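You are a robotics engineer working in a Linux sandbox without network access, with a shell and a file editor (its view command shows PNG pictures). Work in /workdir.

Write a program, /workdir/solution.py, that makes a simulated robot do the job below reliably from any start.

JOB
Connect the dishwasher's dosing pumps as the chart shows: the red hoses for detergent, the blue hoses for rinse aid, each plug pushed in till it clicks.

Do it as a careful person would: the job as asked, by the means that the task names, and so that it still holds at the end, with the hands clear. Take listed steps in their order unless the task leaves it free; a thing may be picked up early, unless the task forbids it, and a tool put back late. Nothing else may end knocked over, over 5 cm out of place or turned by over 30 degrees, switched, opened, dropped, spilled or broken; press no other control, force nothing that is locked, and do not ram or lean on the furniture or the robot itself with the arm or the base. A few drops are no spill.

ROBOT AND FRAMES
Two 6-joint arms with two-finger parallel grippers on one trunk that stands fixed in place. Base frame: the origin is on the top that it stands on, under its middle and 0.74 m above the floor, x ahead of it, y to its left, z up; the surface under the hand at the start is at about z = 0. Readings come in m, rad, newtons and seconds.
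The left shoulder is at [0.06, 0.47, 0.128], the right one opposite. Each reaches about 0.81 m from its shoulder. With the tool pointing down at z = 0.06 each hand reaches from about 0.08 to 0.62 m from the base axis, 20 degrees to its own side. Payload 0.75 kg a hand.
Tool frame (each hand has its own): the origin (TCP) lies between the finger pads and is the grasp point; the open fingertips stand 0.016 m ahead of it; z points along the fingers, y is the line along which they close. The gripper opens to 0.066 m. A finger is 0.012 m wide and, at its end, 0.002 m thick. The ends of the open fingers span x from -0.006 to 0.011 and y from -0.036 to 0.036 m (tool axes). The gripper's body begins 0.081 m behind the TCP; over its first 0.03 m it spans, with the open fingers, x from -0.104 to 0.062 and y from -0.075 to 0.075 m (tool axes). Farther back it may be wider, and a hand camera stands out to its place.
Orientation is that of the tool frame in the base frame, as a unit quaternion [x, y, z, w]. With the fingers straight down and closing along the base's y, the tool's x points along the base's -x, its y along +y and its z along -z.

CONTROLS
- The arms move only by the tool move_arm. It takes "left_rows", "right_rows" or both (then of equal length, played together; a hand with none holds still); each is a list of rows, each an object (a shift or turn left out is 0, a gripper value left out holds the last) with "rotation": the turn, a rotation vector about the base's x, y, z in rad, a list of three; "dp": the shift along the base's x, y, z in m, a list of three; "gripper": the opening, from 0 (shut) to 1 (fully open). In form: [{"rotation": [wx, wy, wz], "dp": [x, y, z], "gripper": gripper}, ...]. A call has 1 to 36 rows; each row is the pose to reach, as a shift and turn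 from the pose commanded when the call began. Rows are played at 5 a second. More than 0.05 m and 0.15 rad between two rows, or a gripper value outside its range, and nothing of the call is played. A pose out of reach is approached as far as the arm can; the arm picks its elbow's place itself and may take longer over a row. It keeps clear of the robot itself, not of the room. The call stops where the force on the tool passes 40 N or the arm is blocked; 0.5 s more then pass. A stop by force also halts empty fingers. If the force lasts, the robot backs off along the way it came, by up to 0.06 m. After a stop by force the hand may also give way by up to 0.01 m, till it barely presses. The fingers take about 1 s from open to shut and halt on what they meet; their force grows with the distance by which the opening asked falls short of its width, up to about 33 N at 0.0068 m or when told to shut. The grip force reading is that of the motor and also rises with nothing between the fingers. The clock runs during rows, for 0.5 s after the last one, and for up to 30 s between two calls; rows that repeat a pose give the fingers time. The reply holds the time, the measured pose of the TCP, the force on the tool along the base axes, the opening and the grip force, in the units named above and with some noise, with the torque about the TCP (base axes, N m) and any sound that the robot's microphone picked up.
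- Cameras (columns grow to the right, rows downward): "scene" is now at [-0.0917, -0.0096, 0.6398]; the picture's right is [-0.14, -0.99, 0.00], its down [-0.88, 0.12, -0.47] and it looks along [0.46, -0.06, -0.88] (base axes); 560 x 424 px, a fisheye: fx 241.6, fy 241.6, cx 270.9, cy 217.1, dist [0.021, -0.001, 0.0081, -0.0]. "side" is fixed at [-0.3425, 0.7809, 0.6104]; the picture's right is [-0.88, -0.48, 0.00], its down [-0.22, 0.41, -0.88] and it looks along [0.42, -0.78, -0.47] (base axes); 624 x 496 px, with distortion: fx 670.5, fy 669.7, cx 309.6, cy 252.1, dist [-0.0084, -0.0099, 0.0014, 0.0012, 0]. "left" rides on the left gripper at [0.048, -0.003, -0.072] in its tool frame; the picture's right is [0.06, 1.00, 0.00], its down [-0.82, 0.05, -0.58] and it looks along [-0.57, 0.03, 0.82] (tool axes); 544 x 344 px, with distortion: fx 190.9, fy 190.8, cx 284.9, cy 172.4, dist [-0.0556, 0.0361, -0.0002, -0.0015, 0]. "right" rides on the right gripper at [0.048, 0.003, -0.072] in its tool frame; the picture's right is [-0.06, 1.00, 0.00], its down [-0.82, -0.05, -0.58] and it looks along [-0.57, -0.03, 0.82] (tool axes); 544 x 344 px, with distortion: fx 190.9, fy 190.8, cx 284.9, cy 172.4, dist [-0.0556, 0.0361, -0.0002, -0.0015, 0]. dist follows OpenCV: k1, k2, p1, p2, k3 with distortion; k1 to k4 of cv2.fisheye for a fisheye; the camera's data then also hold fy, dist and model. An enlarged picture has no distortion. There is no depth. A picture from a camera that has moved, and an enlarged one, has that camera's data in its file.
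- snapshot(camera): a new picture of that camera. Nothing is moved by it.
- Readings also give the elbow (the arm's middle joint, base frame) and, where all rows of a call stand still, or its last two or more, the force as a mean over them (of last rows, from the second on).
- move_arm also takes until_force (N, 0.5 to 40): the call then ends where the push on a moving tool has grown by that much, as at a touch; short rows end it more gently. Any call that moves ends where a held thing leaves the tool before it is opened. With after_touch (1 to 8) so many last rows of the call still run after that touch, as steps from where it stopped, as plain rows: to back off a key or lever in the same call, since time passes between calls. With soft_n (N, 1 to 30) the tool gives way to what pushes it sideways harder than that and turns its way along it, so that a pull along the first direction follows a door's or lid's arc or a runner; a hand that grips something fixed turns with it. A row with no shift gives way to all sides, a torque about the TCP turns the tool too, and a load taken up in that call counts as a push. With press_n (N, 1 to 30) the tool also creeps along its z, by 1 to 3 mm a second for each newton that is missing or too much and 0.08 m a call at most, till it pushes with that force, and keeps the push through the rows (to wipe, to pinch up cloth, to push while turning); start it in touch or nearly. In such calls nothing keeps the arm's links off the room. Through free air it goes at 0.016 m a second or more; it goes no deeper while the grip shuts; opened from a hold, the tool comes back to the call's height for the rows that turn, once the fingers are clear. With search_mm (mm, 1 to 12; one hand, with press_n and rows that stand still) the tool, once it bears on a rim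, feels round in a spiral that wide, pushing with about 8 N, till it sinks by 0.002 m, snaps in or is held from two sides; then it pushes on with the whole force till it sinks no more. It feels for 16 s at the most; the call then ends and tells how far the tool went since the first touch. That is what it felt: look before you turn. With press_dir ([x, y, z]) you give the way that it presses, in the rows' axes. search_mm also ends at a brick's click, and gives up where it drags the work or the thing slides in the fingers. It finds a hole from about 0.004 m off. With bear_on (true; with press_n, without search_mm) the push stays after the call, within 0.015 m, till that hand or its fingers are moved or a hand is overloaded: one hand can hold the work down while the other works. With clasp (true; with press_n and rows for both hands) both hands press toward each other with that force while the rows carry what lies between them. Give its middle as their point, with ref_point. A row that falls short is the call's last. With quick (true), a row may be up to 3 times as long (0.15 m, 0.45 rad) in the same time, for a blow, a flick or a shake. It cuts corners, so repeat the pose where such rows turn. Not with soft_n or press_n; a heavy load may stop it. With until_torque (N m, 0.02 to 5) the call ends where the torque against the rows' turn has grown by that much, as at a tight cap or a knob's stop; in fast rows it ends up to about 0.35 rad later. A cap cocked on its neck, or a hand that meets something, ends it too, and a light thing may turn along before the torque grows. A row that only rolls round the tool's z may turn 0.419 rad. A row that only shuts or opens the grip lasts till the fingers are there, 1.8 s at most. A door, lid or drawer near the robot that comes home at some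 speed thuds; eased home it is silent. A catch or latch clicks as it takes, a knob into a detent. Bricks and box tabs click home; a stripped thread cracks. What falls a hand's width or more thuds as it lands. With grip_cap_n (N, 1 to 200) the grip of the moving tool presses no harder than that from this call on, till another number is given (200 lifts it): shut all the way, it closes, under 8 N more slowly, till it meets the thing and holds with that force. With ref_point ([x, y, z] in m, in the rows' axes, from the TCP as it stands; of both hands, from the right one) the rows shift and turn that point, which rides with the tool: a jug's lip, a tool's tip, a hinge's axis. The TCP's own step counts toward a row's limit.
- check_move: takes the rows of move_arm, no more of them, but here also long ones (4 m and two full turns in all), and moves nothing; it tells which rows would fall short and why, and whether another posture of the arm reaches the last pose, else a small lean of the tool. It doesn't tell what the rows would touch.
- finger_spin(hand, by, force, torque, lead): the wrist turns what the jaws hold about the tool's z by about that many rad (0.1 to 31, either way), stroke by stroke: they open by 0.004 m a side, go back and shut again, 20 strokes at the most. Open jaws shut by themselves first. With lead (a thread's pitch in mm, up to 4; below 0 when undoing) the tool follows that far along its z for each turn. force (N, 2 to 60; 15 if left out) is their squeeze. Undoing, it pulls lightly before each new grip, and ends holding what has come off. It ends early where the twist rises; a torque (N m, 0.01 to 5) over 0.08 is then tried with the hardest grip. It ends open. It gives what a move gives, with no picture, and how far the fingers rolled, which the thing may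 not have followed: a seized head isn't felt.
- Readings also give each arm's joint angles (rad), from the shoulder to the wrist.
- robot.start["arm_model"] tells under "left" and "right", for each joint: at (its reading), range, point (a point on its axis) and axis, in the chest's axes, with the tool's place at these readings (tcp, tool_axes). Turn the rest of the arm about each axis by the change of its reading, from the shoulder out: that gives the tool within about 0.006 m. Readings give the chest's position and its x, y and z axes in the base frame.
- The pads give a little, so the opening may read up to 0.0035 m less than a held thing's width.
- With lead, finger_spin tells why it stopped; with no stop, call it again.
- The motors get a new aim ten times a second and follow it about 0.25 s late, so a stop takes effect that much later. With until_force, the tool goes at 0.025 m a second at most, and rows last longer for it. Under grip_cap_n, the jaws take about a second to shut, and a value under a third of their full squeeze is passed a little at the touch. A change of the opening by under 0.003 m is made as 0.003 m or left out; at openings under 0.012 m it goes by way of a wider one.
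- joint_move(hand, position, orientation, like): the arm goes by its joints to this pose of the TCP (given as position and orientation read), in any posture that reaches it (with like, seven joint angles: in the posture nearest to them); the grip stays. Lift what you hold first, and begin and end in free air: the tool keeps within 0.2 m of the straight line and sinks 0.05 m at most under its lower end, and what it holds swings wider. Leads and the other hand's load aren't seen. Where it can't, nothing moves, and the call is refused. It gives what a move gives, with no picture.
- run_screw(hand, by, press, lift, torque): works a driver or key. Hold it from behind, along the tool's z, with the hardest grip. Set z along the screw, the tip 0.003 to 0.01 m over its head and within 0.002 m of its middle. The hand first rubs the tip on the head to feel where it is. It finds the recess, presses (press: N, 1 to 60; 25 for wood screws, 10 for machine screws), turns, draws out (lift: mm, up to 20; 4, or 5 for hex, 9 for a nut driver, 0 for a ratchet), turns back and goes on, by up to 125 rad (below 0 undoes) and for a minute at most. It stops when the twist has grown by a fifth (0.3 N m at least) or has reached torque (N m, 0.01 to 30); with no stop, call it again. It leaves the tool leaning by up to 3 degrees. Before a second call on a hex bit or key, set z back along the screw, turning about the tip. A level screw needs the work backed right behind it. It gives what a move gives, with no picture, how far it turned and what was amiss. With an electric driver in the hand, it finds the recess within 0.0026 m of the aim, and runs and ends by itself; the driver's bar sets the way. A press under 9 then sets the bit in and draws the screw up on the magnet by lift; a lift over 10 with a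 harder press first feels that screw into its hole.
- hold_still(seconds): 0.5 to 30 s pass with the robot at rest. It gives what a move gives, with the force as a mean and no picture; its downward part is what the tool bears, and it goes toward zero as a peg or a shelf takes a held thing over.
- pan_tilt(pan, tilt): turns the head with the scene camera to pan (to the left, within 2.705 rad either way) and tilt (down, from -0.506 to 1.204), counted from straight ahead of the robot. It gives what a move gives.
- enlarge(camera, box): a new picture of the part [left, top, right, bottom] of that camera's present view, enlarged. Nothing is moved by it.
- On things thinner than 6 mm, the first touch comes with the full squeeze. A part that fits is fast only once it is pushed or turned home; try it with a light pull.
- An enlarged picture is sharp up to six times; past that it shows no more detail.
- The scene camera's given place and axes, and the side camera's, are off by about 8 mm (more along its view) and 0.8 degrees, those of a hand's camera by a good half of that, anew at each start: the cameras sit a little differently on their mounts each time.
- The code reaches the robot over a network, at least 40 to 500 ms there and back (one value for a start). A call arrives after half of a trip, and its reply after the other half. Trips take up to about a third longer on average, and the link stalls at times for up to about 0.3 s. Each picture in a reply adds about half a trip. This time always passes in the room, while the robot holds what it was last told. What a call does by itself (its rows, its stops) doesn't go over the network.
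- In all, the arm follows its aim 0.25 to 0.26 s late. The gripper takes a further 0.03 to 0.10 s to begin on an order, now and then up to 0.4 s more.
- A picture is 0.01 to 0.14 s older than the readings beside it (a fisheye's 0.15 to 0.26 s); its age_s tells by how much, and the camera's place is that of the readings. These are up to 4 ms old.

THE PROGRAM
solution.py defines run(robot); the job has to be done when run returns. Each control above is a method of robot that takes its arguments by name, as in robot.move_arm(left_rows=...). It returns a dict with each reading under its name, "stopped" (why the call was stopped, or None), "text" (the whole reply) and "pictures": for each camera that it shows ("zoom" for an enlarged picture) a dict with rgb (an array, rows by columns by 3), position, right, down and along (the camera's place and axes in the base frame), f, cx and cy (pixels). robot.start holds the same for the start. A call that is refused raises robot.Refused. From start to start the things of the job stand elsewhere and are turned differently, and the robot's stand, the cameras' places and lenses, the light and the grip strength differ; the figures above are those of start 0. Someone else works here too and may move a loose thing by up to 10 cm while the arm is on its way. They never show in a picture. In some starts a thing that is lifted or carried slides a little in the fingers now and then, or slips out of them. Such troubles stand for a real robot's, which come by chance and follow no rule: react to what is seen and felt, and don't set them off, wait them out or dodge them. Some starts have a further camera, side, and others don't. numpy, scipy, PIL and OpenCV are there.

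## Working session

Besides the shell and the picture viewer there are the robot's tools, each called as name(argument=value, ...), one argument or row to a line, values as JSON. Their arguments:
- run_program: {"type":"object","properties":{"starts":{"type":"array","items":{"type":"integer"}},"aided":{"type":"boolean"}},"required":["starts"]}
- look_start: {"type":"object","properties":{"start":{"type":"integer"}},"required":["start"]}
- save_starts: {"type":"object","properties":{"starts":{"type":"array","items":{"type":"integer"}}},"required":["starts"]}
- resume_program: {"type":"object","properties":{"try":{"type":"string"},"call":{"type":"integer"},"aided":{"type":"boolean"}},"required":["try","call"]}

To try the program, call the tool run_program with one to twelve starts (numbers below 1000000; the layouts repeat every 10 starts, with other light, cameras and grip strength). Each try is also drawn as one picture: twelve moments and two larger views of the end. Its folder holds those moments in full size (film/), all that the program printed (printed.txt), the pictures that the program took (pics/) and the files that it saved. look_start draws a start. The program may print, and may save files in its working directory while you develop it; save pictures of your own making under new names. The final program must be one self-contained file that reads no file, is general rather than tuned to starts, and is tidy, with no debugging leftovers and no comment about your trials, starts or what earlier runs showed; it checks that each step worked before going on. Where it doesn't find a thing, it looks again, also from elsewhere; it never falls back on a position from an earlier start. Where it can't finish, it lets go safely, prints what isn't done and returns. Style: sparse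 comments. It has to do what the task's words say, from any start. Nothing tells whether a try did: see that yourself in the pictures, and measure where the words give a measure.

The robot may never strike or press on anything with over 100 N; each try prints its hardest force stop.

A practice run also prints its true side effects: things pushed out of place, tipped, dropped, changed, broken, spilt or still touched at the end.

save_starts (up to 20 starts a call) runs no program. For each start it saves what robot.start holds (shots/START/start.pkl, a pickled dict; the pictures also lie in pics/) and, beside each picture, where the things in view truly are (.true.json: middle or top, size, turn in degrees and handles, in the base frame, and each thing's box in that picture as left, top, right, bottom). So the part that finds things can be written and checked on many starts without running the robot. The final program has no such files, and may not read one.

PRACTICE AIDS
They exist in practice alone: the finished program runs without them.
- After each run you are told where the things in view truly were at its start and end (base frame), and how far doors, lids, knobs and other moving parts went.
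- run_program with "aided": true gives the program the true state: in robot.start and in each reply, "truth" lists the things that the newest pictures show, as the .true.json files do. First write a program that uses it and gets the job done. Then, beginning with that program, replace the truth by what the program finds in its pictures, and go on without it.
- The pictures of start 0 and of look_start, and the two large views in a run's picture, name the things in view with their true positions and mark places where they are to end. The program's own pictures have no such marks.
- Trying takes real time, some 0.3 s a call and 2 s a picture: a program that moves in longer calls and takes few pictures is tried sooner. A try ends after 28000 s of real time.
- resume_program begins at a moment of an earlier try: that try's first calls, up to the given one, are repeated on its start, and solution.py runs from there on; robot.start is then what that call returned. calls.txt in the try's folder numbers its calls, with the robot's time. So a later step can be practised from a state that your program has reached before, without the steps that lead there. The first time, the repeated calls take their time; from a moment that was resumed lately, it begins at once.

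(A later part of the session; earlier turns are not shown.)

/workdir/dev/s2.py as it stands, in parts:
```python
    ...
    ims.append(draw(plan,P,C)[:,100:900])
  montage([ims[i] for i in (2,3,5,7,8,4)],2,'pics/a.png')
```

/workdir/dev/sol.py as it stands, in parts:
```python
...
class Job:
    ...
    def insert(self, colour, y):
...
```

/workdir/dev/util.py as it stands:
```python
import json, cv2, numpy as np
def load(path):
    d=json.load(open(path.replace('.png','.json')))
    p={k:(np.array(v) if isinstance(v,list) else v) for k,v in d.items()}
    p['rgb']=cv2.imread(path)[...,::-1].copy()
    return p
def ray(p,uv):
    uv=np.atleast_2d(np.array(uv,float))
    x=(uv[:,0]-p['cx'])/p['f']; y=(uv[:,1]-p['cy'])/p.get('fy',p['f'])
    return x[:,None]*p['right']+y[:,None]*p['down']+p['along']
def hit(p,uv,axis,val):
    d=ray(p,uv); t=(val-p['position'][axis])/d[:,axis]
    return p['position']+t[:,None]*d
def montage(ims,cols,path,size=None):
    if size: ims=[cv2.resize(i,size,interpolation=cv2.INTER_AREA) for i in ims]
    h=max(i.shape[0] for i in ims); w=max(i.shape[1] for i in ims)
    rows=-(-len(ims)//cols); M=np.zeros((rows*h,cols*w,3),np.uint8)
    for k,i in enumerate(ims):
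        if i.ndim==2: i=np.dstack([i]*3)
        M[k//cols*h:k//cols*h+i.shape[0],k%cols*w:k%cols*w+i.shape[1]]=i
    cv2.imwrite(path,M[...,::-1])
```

run_program(
  starts=[0,1,2,5],
  aided=true,
)

```text
start 0: the program ran to its end; ended at 247 s after 172 calls; force stops 0; side effects: none; picture: runs/015_start0/film.png
truly, at the start (base frame, m): red hose middle [0.1, 0.283, 0.004]; red hose plug middle [0.201, 0.345, 0.007], turned -76.0 degrees; red hose plug middle [0.219, 0.275, 0.007], turned -76.0 degrees; red hose middle [0.081, 0.16, 0.004]; red hose plug middle [0.199, 0.17, 0.007], turned -103.0 degrees; red hose plug middle [0.183, 0.1, 0.007], turned -103.0 degrees; blue hose middle [0.122, -0.278, 0.004]; blue hose plug middle [0.24, -0.293, 0.007], turned -115.0 degrees; blue hose plug middle [0.209, -0.359, 0.007], turned -115.0 degrees; blue hose middle [0.134, 0.043, 0.004]; blue hose plug middle [0.25, 0.07, 0.007], turned -94.0 degrees; blue hose plug middle [0.244, -0.001, 0.007], turned -94.0 degrees
truly, at the end (base frame, m): red hose middle [0.1, 0.322, 0.004]; red hose plug middle [0.211, 0.347, 0.007], turned -98.0 degrees; red hose plug middle [0.215, 0.276, 0.007], turned -97.0 degrees; red hose middle [0.081, 0.16, 0.004]; red hose plug middle [0.199, 0.17, 0.007], turned -103.0 degrees; red hose plug middle [0.183, 0.1, 0.007], turned -103.0 degrees; blue hose middle [0.122, -0.278, 0.004]; blue hose plug middle [0.24, -0.293, 0.007], turned -115.0 degrees; blue hose plug middle [0.209, -0.359, 0.007], turned -115.0 degrees; blue hose middle [0.134, 0.043, 0.004]; blue hose plug middle [0.25, 0.07, 0.007], turned -94.0 degrees; blue hose plug middle [0.244, -0.001, 0.007], turned -94.0 degrees
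|26:r[-96. 327.]>0.33 pick=0 |38:r[-96. 327.]>0.33 pick=0 |49:r[-96. 327.]>0.33 pick=0 |60:r[-96. 327.]>0.33 pick=0 |71:r[-96. 327.]>0.33 pick=0 |82:r[-96. 327.]>0.33 pick=0 |94:r[-96. 327.]>0.33 pick=0 |109:r[-84. 256.]>0.199 pick=0 |120:r[-84. 256.]>0.199 pick=0 |129:r[-84. 256.]>0.199 pick=0 |138:r[-84. 256.]>0.199 pick=0 |147:r[-84. 256.]>0.199 pick=0 |156:r[-84. 256.]>0.199 pick=0 |165:r[-84. 256.]>0.199 pick=0

start 1: the program ran to its end; ended at 439 s after 299 calls; force stops 0; side effects: none; picture: runs/015_start1/film.png
truly, at the start (base frame, m): red hose middle [0.086, 0.285, 0.004]; red hose plug middle [0.184, 0.352, 0.007], turned -73.0 degrees; red hose plug middle [0.205, 0.283, 0.007], turned -73.0 degrees; red hose middle [0.084, 0.116, 0.004]; red hose plug middle [0.197, 0.154, 0.007], turned -89.0 degrees; red hose plug middle [0.198, 0.082, 0.007], turned -89.0 degrees; blue hose middle [0.129, -0.284, 0.004]; blue hose plug middle [0.242, -0.247, 0.007], turned -90.0 degrees; blue hose plug middle [0.243, -0.319, 0.007], turned -90.0 degrees; blue hose middle [0.09, -0.118, 0.004]; blue hose plug middle [0.171, -0.031, 0.007], turned -60.0 degrees; blue hose plug middle [0.207, -0.094, 0.007], turned -60.0 degrees
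truly, at the end (base frame, m): red hose middle [0.086, 0.285, 0.004]; red hose plug middle [0.184, 0.352, 0.007], turned -73.0 degrees; red hose plug middle [0.205, 0.283, 0.007], turned -73.0 degrees; red hose middle [0.112, 0.091, 0.004]; red hose plug middle [0.219, 0.157, 0.007], turned -74.0 degrees; red hose plug middle [0.228, 0.064, 0.007], turned -83.0 degrees; blue hose middle [0.129, -0.284, 0.004]; blue hose plug middle [0.242, -0.247, 0.007], turned -90.0 degrees; blue hose plug middle [0.243, -0.319, 0.007], turned -90.0 degrees; blue hose middle [0.09, -0.118, 0.004]; blue hose plug middle [0.171, -0.031, 0.007], turned -60.0 degrees; blue hose plug middle [0.207, -0.094, 0.007], turned -60.0 degrees
|26:r[-102.  134.]>0.145 pick=1 insert=0 |45:r[-71. 160.]>0.145 pick=1 insert=0 |65:r[-71. 161.]>0.145 pick=1 insert=0 |83:r[-71. 159.]>0.145 pick=1 insert=0 |102:r[-69.  46.]>0.03 pick=1 insert=0 |122:r[-68.  41.]>0.03 pick=1 insert=0 |142:r[-69.  43.]>0.03 pick=1 insert=0 |162:r[-69.  41.]>0.03 pick=1 insert=0 |181:r[-69.  43.]>0.03 pick=1 insert=0 |202:r[-69.  43.]>0.03 pick=1 insert=0 |221:r[-69.  43.]>0.03 pick=1 insert=0 |240:r[-70.  43.]>0.03 pick=1 insert=0 |261:r[-69.  44.]>0.03 pick=1 insert=0 |281:r[-70.  44.]>0.03 pick=1 insert=0

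start 2: the program ran to its end; ended at 511 s after 393 calls; force stops 0; side effects: none; picture: runs/015_start2/film.png
truly, at the start (base frame, m): red hose middle [-0.013, 0.224, 0.004]; red hose plug middle [0.091, 0.282, 0.007], turned -79.0 degrees; red hose plug middle [0.106, 0.211, 0.007], turned -79.0 degrees; red hose middle [0.041, 0.108, 0.004]; red hose plug middle [0.16, 0.104, 0.007], turned -110.0 degrees; red hose plug middle [0.135, 0.036, 0.007], turned -110.0 degrees; blue hose middle [0.056, -0.276, 0.004]; blue hose plug middle [0.159, -0.218, 0.007], turned -78.0 degrees; blue hose plug middle [0.174, -0.288, 0.007], turned -78.0 degrees; blue hose middle [0.112, -0.107, 0.004]; blue hose plug middle [0.216, -0.049, 0.007], turned -79.0 degrees; blue hose plug middle [0.23, -0.119, 0.007], turned -79.0 degrees
truly, at the end (base frame, m): red hose middle [-0.013, 0.224, 0.004]; red hose plug middle [0.091, 0.282, 0.007], turned -79.0 degrees; red hose plug middle [0.106, 0.211, 0.007], turned -79.0 degrees; red hose middle [0.041, 0.108, 0.004]; red hose plug middle [0.16, 0.104, 0.007], turned -110.0 degrees; red hose plug middle [0.135, 0.036, 0.007], turned -110.0 degrees; blue hose middle [0.16, -0.259, 0.014]; blue hose plug middle [0.227, -0.132, 0.008], turned -45.0 degrees; blue hose plug middle [0.289, -0.31, 0.04], turned -91.0 degrees; blue hose middle [0.191, -0.081, 0.027]; blue hose plug middle [0.29, -0.01, 0.04], turned -90.0 degrees; blue hose plug middle [0.288, -0.178, 0.039], turned -92.0 degrees
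|26:b[-81. -68.]>-0.03 pick=1 push=0 insert=0 |87:b[-76. -30.]>-0.03 ok |141:b[ -49. -146.]>-0.199 ok |176:b[-126. -308.]>-0.33 ok |215:b[ -95. -191.]>-0.145 pick=1 insert=0 |254:b[ -72. -153.]>-0.145 pick=0 |265:b[ -70. -155.]>-0.145 pick=0 |280:b[ -70. -154.]>-0.145 pick=0 |296:b[ -71. -154.]>-0.145 pick=0 |312:b[ -70. -153.]>-0.145 pick=0 |325:b[ -70. -155.]>-0.145 pick=0 |339:b[ -70. -154.]>-0.145 pick=1 insert=0 |363:b[ -77. -146.]>-0.145 pick=1 insert=0 |385:b[ -72. -151.]>-0.145 pick=0

start 5: the program ran to its end; ended at 271 s after 157 calls; force stops 0; side effects: none; picture: runs/015_start5/film.png
truly, at the start (base frame, m): red hose middle [0.128, 0.206, 0.004]; red hose plug middle [0.225, 0.274, 0.007], turned -73.0 degrees; red hose plug middle [0.247, 0.205, 0.007], turned -73.0 degrees; red hose middle [0.143, 0.081, 0.004]; red hose plug middle [0.26, 0.105, 0.007], turned -96.0 degrees; red hose plug middle [0.252, 0.033, 0.007], turned -96.0 degrees; blue hose middle [0.053, -0.204, 0.006]; blue hose plug middle [0.158, -0.24, 0.01], turned 84.0 degrees; blue hose plug middle [0.143, -0.26, 0.01], turned 42.0 degrees; blue hose middle [0.141, -0.073, 0.004]; blue hose plug middle [0.249, -0.016, 0.007], turned -77.0 degrees; blue hose plug middle [0.254, -0.084, 0.007], turned -76.0 degrees
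truly, at the end (base frame, m): red hose middle [0.13, 0.264, 0.004]; red hose plug middle [0.247, 0.291, 0.007], turned -93.0 degrees; red hose plug middle [0.24, 0.232, 0.007], turned -87.0 degrees; red hose middle [0.143, 0.081, 0.004]; red hose plug middle [0.26, 0.105, 0.007], turned -96.0 degrees; red hose plug middle [0.252, 0.033, 0.007], turned -96.0 degrees; blue hose middle [0.053, -0.204, 0.006]; blue hose plug middle [0.158, -0.24, 0.01], turned 84.0 degrees; blue hose plug middle [0.143, -0.26, 0.01], turned 42.0 degrees; blue hose middle [0.141, -0.073, 0.004]; blue hose plug middle [0.249, -0.016, 0.007], turned -77.0 degrees; blue hose plug middle [0.254, -0.084, 0.007], turned -76.0 degrees
|26:r[-50. 186.]>0.199 pick=1 insert=0 |46:r[-57. 214.]>0.199 pick=1 insert=0 |66:r[-58. 213.]>0.199 pick=0 |74:r[-58. 213.]>0.199 pick=0 |82:r[-58. 213.]>0.199 pick=0 |90:r[-58. 213.]>0.199 pick=0 |98:r[-58. 213.]>0.199 pick=0 |106:r[-58. 213.]>0.199 pick=0 |114:r[-58. 213.]>0.199 pick=0 |121:r[-58. 213.]>0.199 pick=0 |129:r[-58. 213.]>0.199 pick=0 |137:r[-58. 213.]>0.199 pick=0 |145:r[-57. 213.]>0.199 pick=0 |152:r[-58. 213.]>0.199 pick=0
```

```bash
cd /workdir; sed -n '5,36p' runs/015_start0/dbg.txt | cut -c1-190; echo; grep -v 'go \|trace' runs/015_start1/dbg.txt | sed -n '7,22p' | cut -c1-190; echo;  grep -v 'go \|trace' runs/015_start5/dbg.txt | sed -n '7,20p;34,40p' | cut -c1-190; cat > dev/m.py <<'E'
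import sys,glob; sys.path.insert(0,'dev')
from util import *
fs=[]; d=None
for a in sys.argv[2:]:
    if '_start' in a: d='runs/'+a; continue
    if '-' in a and a[0].isdigit():
        lo,hi=map(int,a.split('-')); fs+=[f for f in sorted(glob.glob(d+'/ov_*.jpg')) if lo<=int(f[-7:-4])<=hi]
    elif a[0]=='p': fs+=sorted(glob.glob(d+'/plan_*.jpg')) if a=='p' else glob.glob(d+f'/plan_{int(a[1:]):03d}.jpg')
    elif a[0]=='r': fs+=glob.glob(d+f'/pics/{int(a[1:]):03d}_*.png')
    else: fs+=glob.glob(d+f'/ov_{int(a):03d}.jpg')
ims=[]
for f in fs:
    im=cv2.imread(f)[...,::-1]
    if 'plan' in f: im=cv2.resize(im[:400,80:920],None,fx=0.65,fy=0.65,interpolation=cv2.INTER_AREA)
    im=np.ascontiguousarray(im); cv2.putText(im,f.split('start')[1].replace('.jpg',''),(4,14),0,0.5,(255,255,0)); ims.append(im)
montage(ims,int(sys.argv[1]),'pics/a.png')
E
python3 dev/m.py 3 015_start0 28-35 015_start1 28-40 015_start5 68-72
```

```text
[11]  go left [-110.  172.  118.] miss [ 0.7  2.9 -5. ] F [-0.8 10.8  0.1] True   
[13] rig True [ 9.4  7.1  1.5 12.  11.9 20.7] (share 0.60 n 389 sd [0.3 0.1 0.3][0.  0.2 0.1]) 
[14]  go left [-60. 172.  78.] miss [ 0.5  1.8 -0.2] F [-1.8 -2.3  6.7] True   
[16] rig True [ 9.3  7.3  1.4 10.9 13.3 18.2] (share 0.66 n 333 sd [0.2 0.1 0.2][0.  0.2 0.1]) 
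[17]  go left [-102.8  447.3  300. ] miss [-0.4 -3.8  3.7] F [ -0.5  -0.8 -10. ] True   
[18]  go right [-110. -172.  118.] miss [-2.3 -1.5 -6. ] F [ -0.2 -11.5   0.5] True   
[20] rig True [  2.9  -2.4  -4.1  14.3  46.7 -24.5] (share 0.59 n 433 sd [0.4 0.2 0.4][0.  0.2 0.1]) 
[21]  go right [ -60. -172.   78.] miss [-1.  -0.8 -1. ] F [-1.   3.   6.6] True   
[23] rig True [  3.8  -3.2  -3.6  16.8  52.1 -26.6] (share 0.63 n 359 sd [0.2 0.1 0.2][0.  0.2 0.1]) 
[24]  go right [-106.5 -492.7  300. ] miss [0.6 3.1 7. ] F [ -0.4   2.3 -10.6] True   
[26] plugs red [(1.0, '[-115.   80.]', -12), (0.98, '[-99. 150.]', -12), (0.97, '[-79. 257.]', 18), (0.96, '[-96. 327.]', 18)]
[26] plugs blue [(0.99, '[ -88. -380.]', -24), (0.98, '[ -57. -315.]', -24), (0.98, '[-53. -22.]', -6), (0.97, '[-48.  50.]', -6)]
[26] trace [2, 23, 322]
[26] trace [37, 9]
[26] trace [3]
[26] trace [3, 2841, 4985]
[26] trace [3087, 5154]
[26] trace [3]
[26] CHOOSE ('red', '[-96.  327.    7.4][ 0.  0. 18.]', 0.33)
[28]  go left [-105.2  324.    49.2] miss [-1.   0.7  0.4] F [-1.1 -1.   7.3] True   
[29] plug [-96.9 325.7   8.7][-0.   0.  13.8]truth [0.201, 0.345, 0.007] 14.0 90 (share 0.88 n 117 sd [0.2 0.  0.2][0.5 0.4 0.1])
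[33]  go left [-106.3  323.4   25.5] miss [-0.4  0.9 13.2] F [ 0.8 -0.1  6.5] False   
[33] PICK False
[35]  go left [-118.5  324.6   68.5] miss [ 0.1 -0.8  0.4] F [  2.9   0.6 -11.6] True   
[36]  go left [-102.8  447.3  300. ] miss [-0.2  0.8  1.7] F [ -4.7  -3.5 -11.3] True   
[38] plugs red [(1.0, '[-115.   80.]', -12), (0.98, '[-99. 150.]', -12), (0.98, '[-79. 257.]', 18), (0.96, '[-96. 327.]', 18)]
[38] plugs blue [(0.99, '[ -88. -380.]', -24), (0.98, '[ -57. -315.]', -24), (0.97, '[-53. -22.]', -6), (0.97, '[-48.  50.]', -6)]
[38] trace [2, 30, 331]
[38] trace [37, 9]
[38] trace [3]
[38] trace [3, 2841, 4985]
[38] trace [3082, 5151]

[26] plugs red [(1.0, '[-101.   62.]', 0), (0.99, '[-102.  134.]', 0), (0.98, '[-93. 264.]', 18), (0.97, '[-113.  334.]', 18)]
[26] plugs blue [(1.0, '[ -56. -339.]', 0), (1.0, '[ -56. -267.]', 0), (0.96, '[ -92. -113.]', 30), (0.96, '[-127.  -50.]', 30)]
[26] CHOOSE ('red', '[-102.   134.     7.4][0. 0. 0.]', 0.145)
[29] plug [-110.3  122.5    5.8][ 0.6 -0.8 -6.1]truth [0.197, 0.154, 0.007] 1.0 90 (share 0.85 n 106 sd [0.2 0.  0.2][0.5 0.4 0.1])
[32] plug [-110.2  121.3    5.5][ 0.9 -1.2 -6. ]truth [0.197, 0.154, 0.007] 1.0 90 (share 0.85 n 110 sd [0.2 0.  0.1][0.5 0.3 0.1])
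[35] plug [-110.4  119.2    5.7][ 1.2 -1.  -6.9]truth [0.197, 0.152, 0.007] 0.0 90 (share 0.82 n 57 sd [0.5 0.  0.3][0.5 0.5 0.2])
[35] grip True 0.0137 [ 0.3  0.  -0.3][ 0.6  0.1 -0.8]
[35] PICK True
[37] plug [-54.9 145.4  37.9][ 0.5  0.3 -0.3]truth [0.25, 0.18, 0.038] 7.0 89 (share 0.82 n 57 sd [0.5 0.  0.2][0.5 0.5 0.2])
[37] grip True 0.0137 [ 0.4  0.  -0.3][ 0.7  0.3 -0.8]
[38] rig False [0. 0. 0. 0. 0. 0.] (share 0.12 n 9 sd [1.1 0.7 0.7][0.4 0.6 0.4]) tip [-30.9   0.4  -2.3]
[38] INSERT False
[45] plugs red [(0.99, '[-80.  49.]', -12), (0.98, '[-93. 264.]', 18), (0.97, '[-71. 160.]', 6), (0.97, '[-113.  334.]', 18)]
[45] plugs blue [(1.0, '[ -55. -339.]', 0), (1.0, '[ -56. -267.]', 0), (0.96, '[-127.  -50.]', 30), (0.96, '[ -92. -113.]', 30)]
[45] CHOOSE ('red', '[-71.  160.    7.4][0. 0. 6.]', 0.145)
[48] plug [-80.  147.1   6.2][ 0.6 -0.4 -2.7]truth [0.226, 0.179, 0.007] 4.0 90 (share 0.85 n 100 sd [0.2 0.  0.2][0.5 0.5 0.1])

[26] plugs red [(0.99, '[-39.  85.]', -6), (0.99, '[-72. 255.]', 18), (0.98, '[-50. 186.]', 18), (0.98, '[-45.  13.]', -6)]
[26] plugs blue [(1.0, '[-48. -35.]', 12), (0.99, '[ -44. -104.]', 12), (0.9, '[-139. -261.]', -6), (0.86, '[-154. -284.]', -48)]
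[26] CHOOSE ('red', '[-50.  186.    7.4][ 0.  0. 18.]', 0.199)
[29] plug [-66.3 174.2  11.3][-0.  -0.  14.2]truth [0.247, 0.205, 0.007] 17.0 90 (share 0.53 n 58 sd [0.7 0.1 0.2][0.6 0.8 0.2])
[32] plug [-70.7 171.8  11.4][ 0.1 -1.8 13.9]truth [0.247, 0.205, 0.007] 17.0 90 (share 0.89 n 119 sd [0.2 0.  0.1][0.5 0.3 0.1])
[36] plug [-71.  171.1  11.6][ 0.2 -2.  14.3]truth [0.247, 0.205, 0.007] 18.0 90 (share 0.86 n 57 sd [0.6 0.1 0.3][0.5 0.5 0.2])
[36] grip True 0.0136 [ 1.   0.2 -0.4][-0.1  0.1  0.3]
[36] PICK True
[38] plug [-55.8 199.   40.8][-0.3  0.2  0.2]truth [0.262, 0.232, 0.036] 5.0 88 (share 0.86 n 57 sd [0.6 0.1 0.3][0.5 0.5 0.2])
[38] grip True 0.0136 [ 1.2  0.2 -0.5][-0.   0.   0.4]
[39] rig False [0. 0. 0. 0. 0. 0.] (share 0.12 n 8 sd [1.9 4.  1.2][0.4 0.7 0.6]) tip [-31.8   0.2   0.7]
[39] INSERT False
[46] plugs red [(0.99, '[-39.  85.]', -6), (0.98, '[-45.  13.]', -6), (0.98, '[-57. 214.]', 6), (0.97, '[-54. 267.]', 0)]
[46] plugs blue [(1.0, '[-48. -35.]', 12), (0.99, '[ -44. -104.]', 12), (0.9, '[-139. -261.]', -6), (0.87, '[-154. -284.]', -48)]
[69] plug None (share 0.08 n 10 sd [1.  0.1 0.8][0.6 0.9 0.7])
[69] PICK False
[74] plugs red [(0.99, '[-39.  85.]', -6), (0.98, '[-45.  13.]', -6), (0.98, '[-58. 213.]', 6), (0.97, '[-51. 272.]', 0)]
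[74] plugs blue [(1.0, '[-48. -35.]', 12), (0.99, '[ -44. -104.]', 12), (0.9, '[-139. -261.]', -6), (0.87, '[-155. -283.]', -48)]
[74] CHOOSE ('red', '[-58.  213.    7.4][0. 0. 6.]', 0.199)
[77] plug None (share 0.08 n 9 sd [0.9 0.2 0.7][0.6 0.8 0.6])
[77] PICK False
```

View /workdir/pics/a.png

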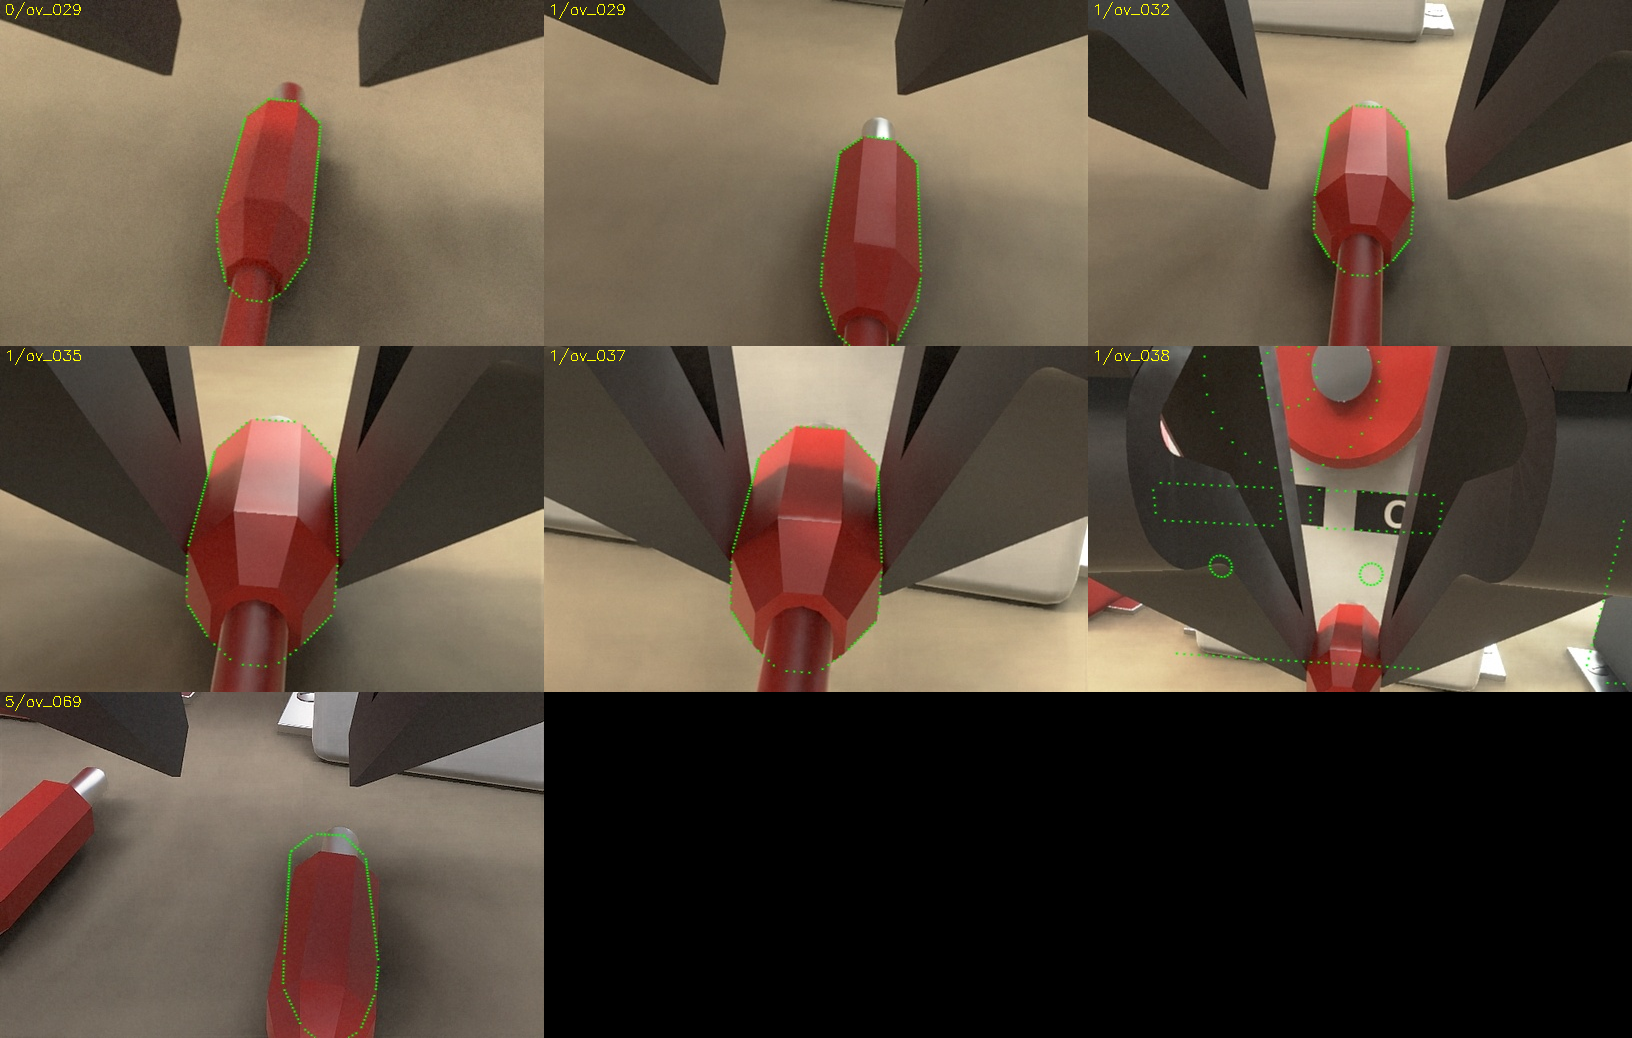

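```bash
cd /workdir && ls && wc -l src/*.py dev/*.py && cat src/a_vis.py src/b_models.py
```

```text
build.py
dev
pics
runs
shots
solution.py
src
start0
   194 src/a_vis.py
    81 src/b_models.py
    94 src/c_arm.py
    93 src/d_hand.py
    97 src/e_scene.py
   189 src/f_job.py
    42 dev/base.py
    27 dev/bundle.py
    54 dev/dbg.py
    18 dev/e1.py
    13 dev/e2.py
    55 dev/e3.py
     6 dev/e4.py
    18 dev/k1.py
    25 dev/k2.py
    22 dev/k3.py
    16 dev/m.py
    13 dev/plot1.py
    23 dev/rect.py
    19 dev/rigm.py
    15 dev/s1.py
    24 dev/s2.py
   748 dev/sol.py
    19 dev/t1.py
    14 dev/t2.py
    27 dev/t3.py
    24 dev/t4.py
    56 dev/t5.py
    45 dev/t6.py
    58 dev/t7.py
    27 dev/tap.py
    21 dev/util.py
     9 dev/v1.py
     5 dev/v2.py
   211 dev/vis.py
  2402 total
from collections import namedtuple
from itertools import combinations

import cv2
import numpy as np
from scipy.spatial.transform import Rotation

X, Y, Z = np.eye(3)
Fit = namedtuple("Fit", "view share count doubt")


def turn(vector):
    return cv2.Rodrigues(np.asarray(vector, float))[0]


def turn_vector(matrix):
    return Rotation.from_matrix(matrix).as_rotvec()


def pose(place=(0, 0, 0), axes=np.eye(3)):
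    out = np.eye(4)
    out[:3, :3], out[:3, 3] = axes, place
    return out


def inverse(frame):
    return pose(-frame[:3, :3].T @ frame[:3, 3], frame[:3, :3].T)


def apply(frame, points):
    return np.asarray(points, float) @ frame[:3, :3].T + frame[:3, 3]


def nudge(step, pivot):
    """The motion that turns by step[3:] about pivot and shifts by step[:3]."""
    axes = turn(step[3:])
    return pose(pivot - axes @ pivot + step[:3], axes)


def unit(vectors):
    vectors = np.asarray(vectors, float)
    return vectors / (np.linalg.norm(vectors, axis=-1, keepdims=True) + 1e-12)


class Picture:
    def __init__(self, data):
        self.rgb = np.asarray(data["rgb"], np.float32)
        axes = np.column_stack([data["right"], data["down"], data["along"]])
        self.camera = pose(data["position"], Rotation.from_matrix(axes).as_matrix())
        self.focal = np.array([data["f"], data.get("fy", data["f"])], float)
        self.centre = np.array([data["cx"], data["cy"]], float)
        self.dist = np.append(data.get("dist", []), np.zeros(5))
        self.fisheye = data.get("model") == "fisheye"
        self.size = np.array(self.rgb.shape[1::-1])
        self.smooth = cv2.GaussianBlur(self.rgb, (0, 0), 0.8)

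    def pixels(self, points):
        """Pixels of points that are given in the camera's frame."""
        xy = points[..., :2] / np.maximum(points[..., 2:], 1e-3)
        r2 = (xy**2).sum(-1, keepdims=True)
        k = self.dist
        if self.fisheye:
            r = np.sqrt(r2) + 1e-9
            a = np.arctan(r)
            xy = xy * a * (1 + k[0] * a**2 + k[1] * a**4 + k[2] * a**6 + k[3] * a**8) / r
        elif k.any():
            r2 = np.minimum(r2, 5.0)
            skew = k[[3, 2]]
            xy = xy * (1 + k[0] * r2 + k[1] * r2**2 + k[4] * r2**3 + 2 * (xy @ skew)[..., None]) + r2 * skew
        return xy * self.focal + self.centre

    def inside(self, pixels, margin=0):
        return ((pixels >= margin) & (pixels <= self.size - 1 - margin)).all(-1)


def sample(image, pixels):
    grid = np.asarray(pixels, np.float32)
    flat = grid.reshape(-1, 2)
    side = int(np.sqrt(len(flat))) + 1
    square = np.resize(flat, (side, side, 2))
    out = cv2.remap(image, square, None, cv2.INTER_LINEAR, borderMode=cv2.BORDER_REPLICATE)
    return out.reshape(side * side, -1)[:len(flat)].reshape(grid.shape[:-1] + image.shape[2:])


def line_edges(a, b, outward, step, spacing=0.003):
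    """Edge points from a to b: place, direction, the way across, and the change of colour that way."""
    a, b = np.asarray(a, float), np.asarray(b, float)
    count = max(2, int(np.linalg.norm(b - a) / spacing))
    places = a + np.outer((np.arange(count) + 1) / (count + 1), b - a)
    return np.stack(np.broadcast_arrays(places, unit(b - a), outward, unit(step)), axis=1)


def rect_edges(centre, u, v, step):
    centre = np.asarray(centre, float)
    return np.concatenate([line_edges(centre + a - b, centre + a + b, unit(a), step)
                           for a, b in ((u, v), (-u, v), (v, u), (-v, u))])


def ring_edges(centre, radius, step, count):
    angles = np.linspace(0, 2 * np.pi, count, endpoint=False)
    out = np.outer(np.cos(angles), Y) + np.outer(np.sin(angles), Z)
    return np.stack(np.broadcast_arrays(centre + radius * out, np.cross(X, out), out, unit(step)), axis=1)


def behind(outlines, margin=0.006):
    """A test for the pixels that these outlines, in the camera's frame, cover."""
    def hidden(picture, pixels):
        mask = np.zeros(picture.size[::-1], np.uint8)
        for outline in outlines:
            outline = np.round(picture.pixels(outline)).astype(np.int32)
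            cv2.fillPoly(mask, [outline], 1)
            cv2.polylines(mask, [outline], True, 1, max(1, int(2 * margin * picture.focal[0])))
        return sample(mask, pixels) > 0
    return hidden


def find_edges(picture, view, edges, reach, hidden=None):
    """Seeks each edge across itself; gives the pixels found, the normals and how clear each find is."""
    at = picture.pixels(apply(view, edges[:, 0]))
    along, out = (picture.pixels(apply(view, edges[:, 0] + 1e-4 * edges[:, i])) - at for i in (1, 2))
    along = unit(along)
    normal = along[:, ::-1] * [1, -1]
    normal *= np.sign((normal * out).sum(1))[:, None]
    offsets = np.arange(-reach - 2, reach + 3)
    track = at[:, None] + offsets[:, None] * normal[:, None]
    profile = sum(sample(picture.smooth, track + s * along[:, None]) for s in (-1.5, 0, 1.5)) / 3
    slope = np.einsum("nkc,nc->nk", profile[:, 2:] - profile[:, :-2], edges[:, 3])
    contrast = np.einsum("nkc,nc->nk", np.log((profile[:, 2:] + 20) / (profile[:, :-2] + 20)), edges[:, 3])
    peak = (slope[:, 1:-1] >= slope[:, :-2]) & (slope[:, 1:-1] > slope[:, 2:])
    merit = peak * np.clip(contrast[:, 1:-1], 0, 0.6) * np.exp(-0.5 * (offsets[2:-2] / (reach + 0.5))**2)
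    if hidden is not None:
        merit *= ~hidden(picture, track[:, 2:-2])
    rows, best = np.arange(len(at)), merit.argmax(1)
    left, top, right = (slope[rows, best + i] for i in range(3))
    shift = offsets[best + 2] + np.clip(0.5 * (left - right) / np.minimum(left - 2 * top + right, -1e-6), -1, 1)
    seen = picture.inside(at, 3) & (apply(view, edges[:, 0])[:, 2] > 0.02)
    if hidden is not None:
        seen &= ~hidden(picture, at)
    return at + shift[:, None] * normal, normal, seen * np.clip(merit[rows, best] / 0.1 - 0.3, 0, 1), seen


def fit_view(pictures, edges_of, view, pivot, spread, reaches, hidden=None, start=None):
    """Fits a thing's pose in the camera's frame to its edges. Reaches are angles; spread is the prior's."""
    step = np.zeros(6) if start is None else np.array(start, float)
    prior = np.diag(1 / np.square(spread))
    for reach in reaches:
        finds = []
        for picture in pictures:
            now = view @ nudge(step, pivot)
            edges, span = edges_of(now), max(2, int(reach * picture.focal[0]))
            found, normal, clear, seen = find_edges(picture, now, edges, span, hidden)
            finds.append((picture, edges[seen, 0], found[seen], normal[seen], clear[seen], max(0.6, span / 4)))

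        def misses(step):
            now = view @ nudge(step, pivot)
            return np.concatenate([((p.pixels(apply(now, places)) - found) * normal).sum(1) / scale
                                   for p, places, found, normal, _, scale in finds])

        clear = np.concatenate([f[4] for f in finds])
        for _ in range(4):
            miss = misses(step)
            slope = np.column_stack([(misses(step + d) - miss) / 1e-5 for d in 1e-5 * np.eye(6)])
            weight = clear / (1 + miss**2 / 2)**2
            information = 0.3 * slope.T * weight @ slope + prior
            step = step - np.linalg.solve(information, 0.3 * slope.T * weight @ miss + prior @ step)
    return Fit(view @ nudge(step, pivot), weight.sum() / max(len(weight), 1), weight.sum(),
               np.sqrt(np.diag(np.linalg.inv(information))))


def search_view(picture, edges, view, pivot, steps, blur, hidden=None):
    """Of many steps away from view, the one that lays the edges best on the picture's."""
    logs = np.log(cv2.GaussianBlur(picture.rgb, (0, 0), blur) + 20)
    at = picture.pixels(apply(view, edges[:, 0]))
    keep = picture.inside(at, -40) & (apply(view, edges[:, 0])[:, 2] > 0.02)
    edges, at = edges[keep], at[keep]
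    along, out = (picture.pixels(apply(view, edges[:, 0] + 1e-4 * edges[:, i])) - at for i in (1, 2))
    normal = unit(along)[:, ::-1] * [1, -1]
    normal *= blur * np.sign((normal * out).sum(1))[:, None]
    grid = np.dstack(np.meshgrid(*map(np.arange, picture.size)))
    free = np.float32(picture.inside(grid, 2) & (True if hidden is None else ~hidden(picture, grid)))
    scores = []
    for some in np.array_split(steps, len(steps) // 500 + 1):
        turned = Rotation.from_rotvec(some[:, 3:]).as_matrix()
        places = (edges[:, 0] - pivot) @ turned.transpose(0, 2, 1) + pivot + some[:, None, :3]
        at = picture.pixels(apply(view, places))
        contrast = ((sample(logs, at + normal) - sample(logs, at - normal)) * edges[:, 3]).sum(-1)
        scores.append((np.clip(contrast, -0.4, 0.4) * sample(free, at)).sum(1))
    return steps[np.concatenate(scores).argmax()]


def step_grid(*ranges):
    """All steps that lie within (limit, spacing) on each of the six axes."""
    axes = [np.arange(-round(r[0] / r[1]), round(r[0] / r[1]) + 1) * r[1] if r else [0.0] for r in ranges]
    return np.stack(np.meshgrid(*axes), -1).reshape(-1, 6)


RED, BLUE, WHITE, DARK, GREY, TABLE = (np.log(np.array(c) + 20.0) for c in (
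    (170, 25, 22), (25, 60, 150), (200, 195, 185), (22, 22, 22), (105, 105, 105), (140, 118, 85)))


def finger_corners(width, side):
    """A finger's outline as its camera sees it: inner edge, the tip's two corners, outer edge."""
    corners = np.array([[-19.5, 4.8, -35], [-1.3, -0.5, 14.3], [8.7, -0.2, 15.4], [17.4, 21, -30]]) / 1000
    return (corners + width / 2 * Y) * [1, side, 1]


def finger_edges(width):
    edges = []
    for side in (1, -1):
        a, b, c, d = finger_corners(width, side)
        edges += [line_edges(p, q, out, GREY - DARK, 0.0015)
                  for p, q, out in ((a, b, -side * Y), (b, c, -side * Y), (c, d, X + Z))]
    return np.concatenate(edges)


def finger_outlines(width):
    outlines = []
    for side in (1, -1):
        a, b, c, d = finger_corners(width, side)
        root, wide = a + 0.6 * (a - b), 0.1 * side * Y
        corners = np.array([root, b, c, d, d + wide + 0.001 * X, root + wide])
        outlines.append(np.concatenate([np.linspace(p, q, 8) for p, q in zip(corners, np.roll(corners, -1, 0))]))
    return outlines


# The rig's frame: origin under the middle of the block's face, x into the faces, y to the left.
PORT_Z = 0.04
COLOURS = {"red": RED, "blue": BLUE}
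CHART = {"red": (("OUTLET", 0.33), ("IN", 0.199), ("OUT", 0.145), ("WASH", 0.03)),
         "blue": (("OUTLET", -0.33), ("IN", -0.145), ("OUT", -0.199), ("RINSE", -0.03))}


def rig_edges(from_above):
    edges = []
    for colour, side in ((RED, 1), (BLUE, -1)):
        can, pump, block = side * np.array([0.33, 0.172, 0.03])
        for y, face, hole, rim in ((can, colour, 0.0034, 0.0051), (pump + 0.027, WHITE, 0.004, 0),
                                   (pump - 0.027, WHITE, 0.004, 0), (block, DARK, 0.0035, 0.005)):
            label = rect_edges([0, y, 0.062], 0.0219 * Y, 0.0064 * Z, (GREY if face is DARK else face) - DARK)
            edges += [label, ring_edges(np.array([0, y, PORT_Z]), hole, GREY - DARK, 20)]
            if rim:
                edges.append(ring_edges(np.array([0, y, PORT_Z]), rim, face - GREY, 20))
        for y, half, z, face in ((can, 0.045, 0.0017, colour), (pump, 0.05, 0.003, WHITE), (block, 0.027, 0.002, DARK)):
            edges.append(line_edges([0.001, y - half, z], [0.001, y + half, z], -Z, TABLE - face))
        for z, out in ((0.058, -Z), (0.0664, Z)):
            edges.append(line_edges([0, block - 0.018, z], [0, block + 0.018, z], out, DARK - WHITE, 0.002))
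        edges += [line_edges([0.003, side * 0.062, 0.005], [0.003, side * 0.062, 0.065], side * Y, TABLE - DARK),
                  rect_edges([0, can, 0.1119], 0.044 * Y, 0.025 * Z, colour - WHITE),
                  ring_edges(np.array([-0.0126, pump, 0.1009]), 0.0081, colour - GREY, 16),
                  ring_edges(np.array([-0.0076, pump, 0.1009]), 0.0259, WHITE - colour, 32)]
        if from_above:
            edges.append(rect_edges([0.0354, pump, 0.1321], 0.045 * Y, 0.015 * X, WHITE - colour))
            edges += [line_edges([0.002, can + s * 0.05, 0], [0.002, can + s * 0.05, 0.15], s * Y, TABLE - colour, 0.005)
                      for s in (1, -1)]
    return np.concatenate(edges)


RIG_EDGES, RIG_EDGES_FROM_ABOVE = rig_edges(False), rig_edges(True)

# A plug's frame: origin in its middle, x toward the pin.
PLUG_HALF, PLUG_Z, HOSE_LENGTH = 0.024, 0.0074, 0.38
PLUG_CORNERS = np.array([[x, r * np.cos(a), r * np.sin(a)] for a in np.pi / 8 * np.arange(1, 16, 2)
                         for x, r in ((-0.024, 0.0046), (-0.0162, 0.008), (0.0093, 0.008), (0.0103, 0.0075))])


def plug_outline(view):
    seen = apply(view, PLUG_CORNERS)
    return PLUG_CORNERS[cv2.convexHull(np.float32(1000 * seen[:, :2] / seen[:, 2:]), returnPoints=False)[:, 0]]


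def plug_edges(view, colour):
    hull = plug_outline(view)
    paling = COLOURS[colour].mean() - COLOURS[colour]
    return np.concatenate([line_edges(a, b, unit(a + b + 0.012 * X), paling, 0.0008)
                           for a, b in zip(hull, np.roll(hull, 1, 0))])
```

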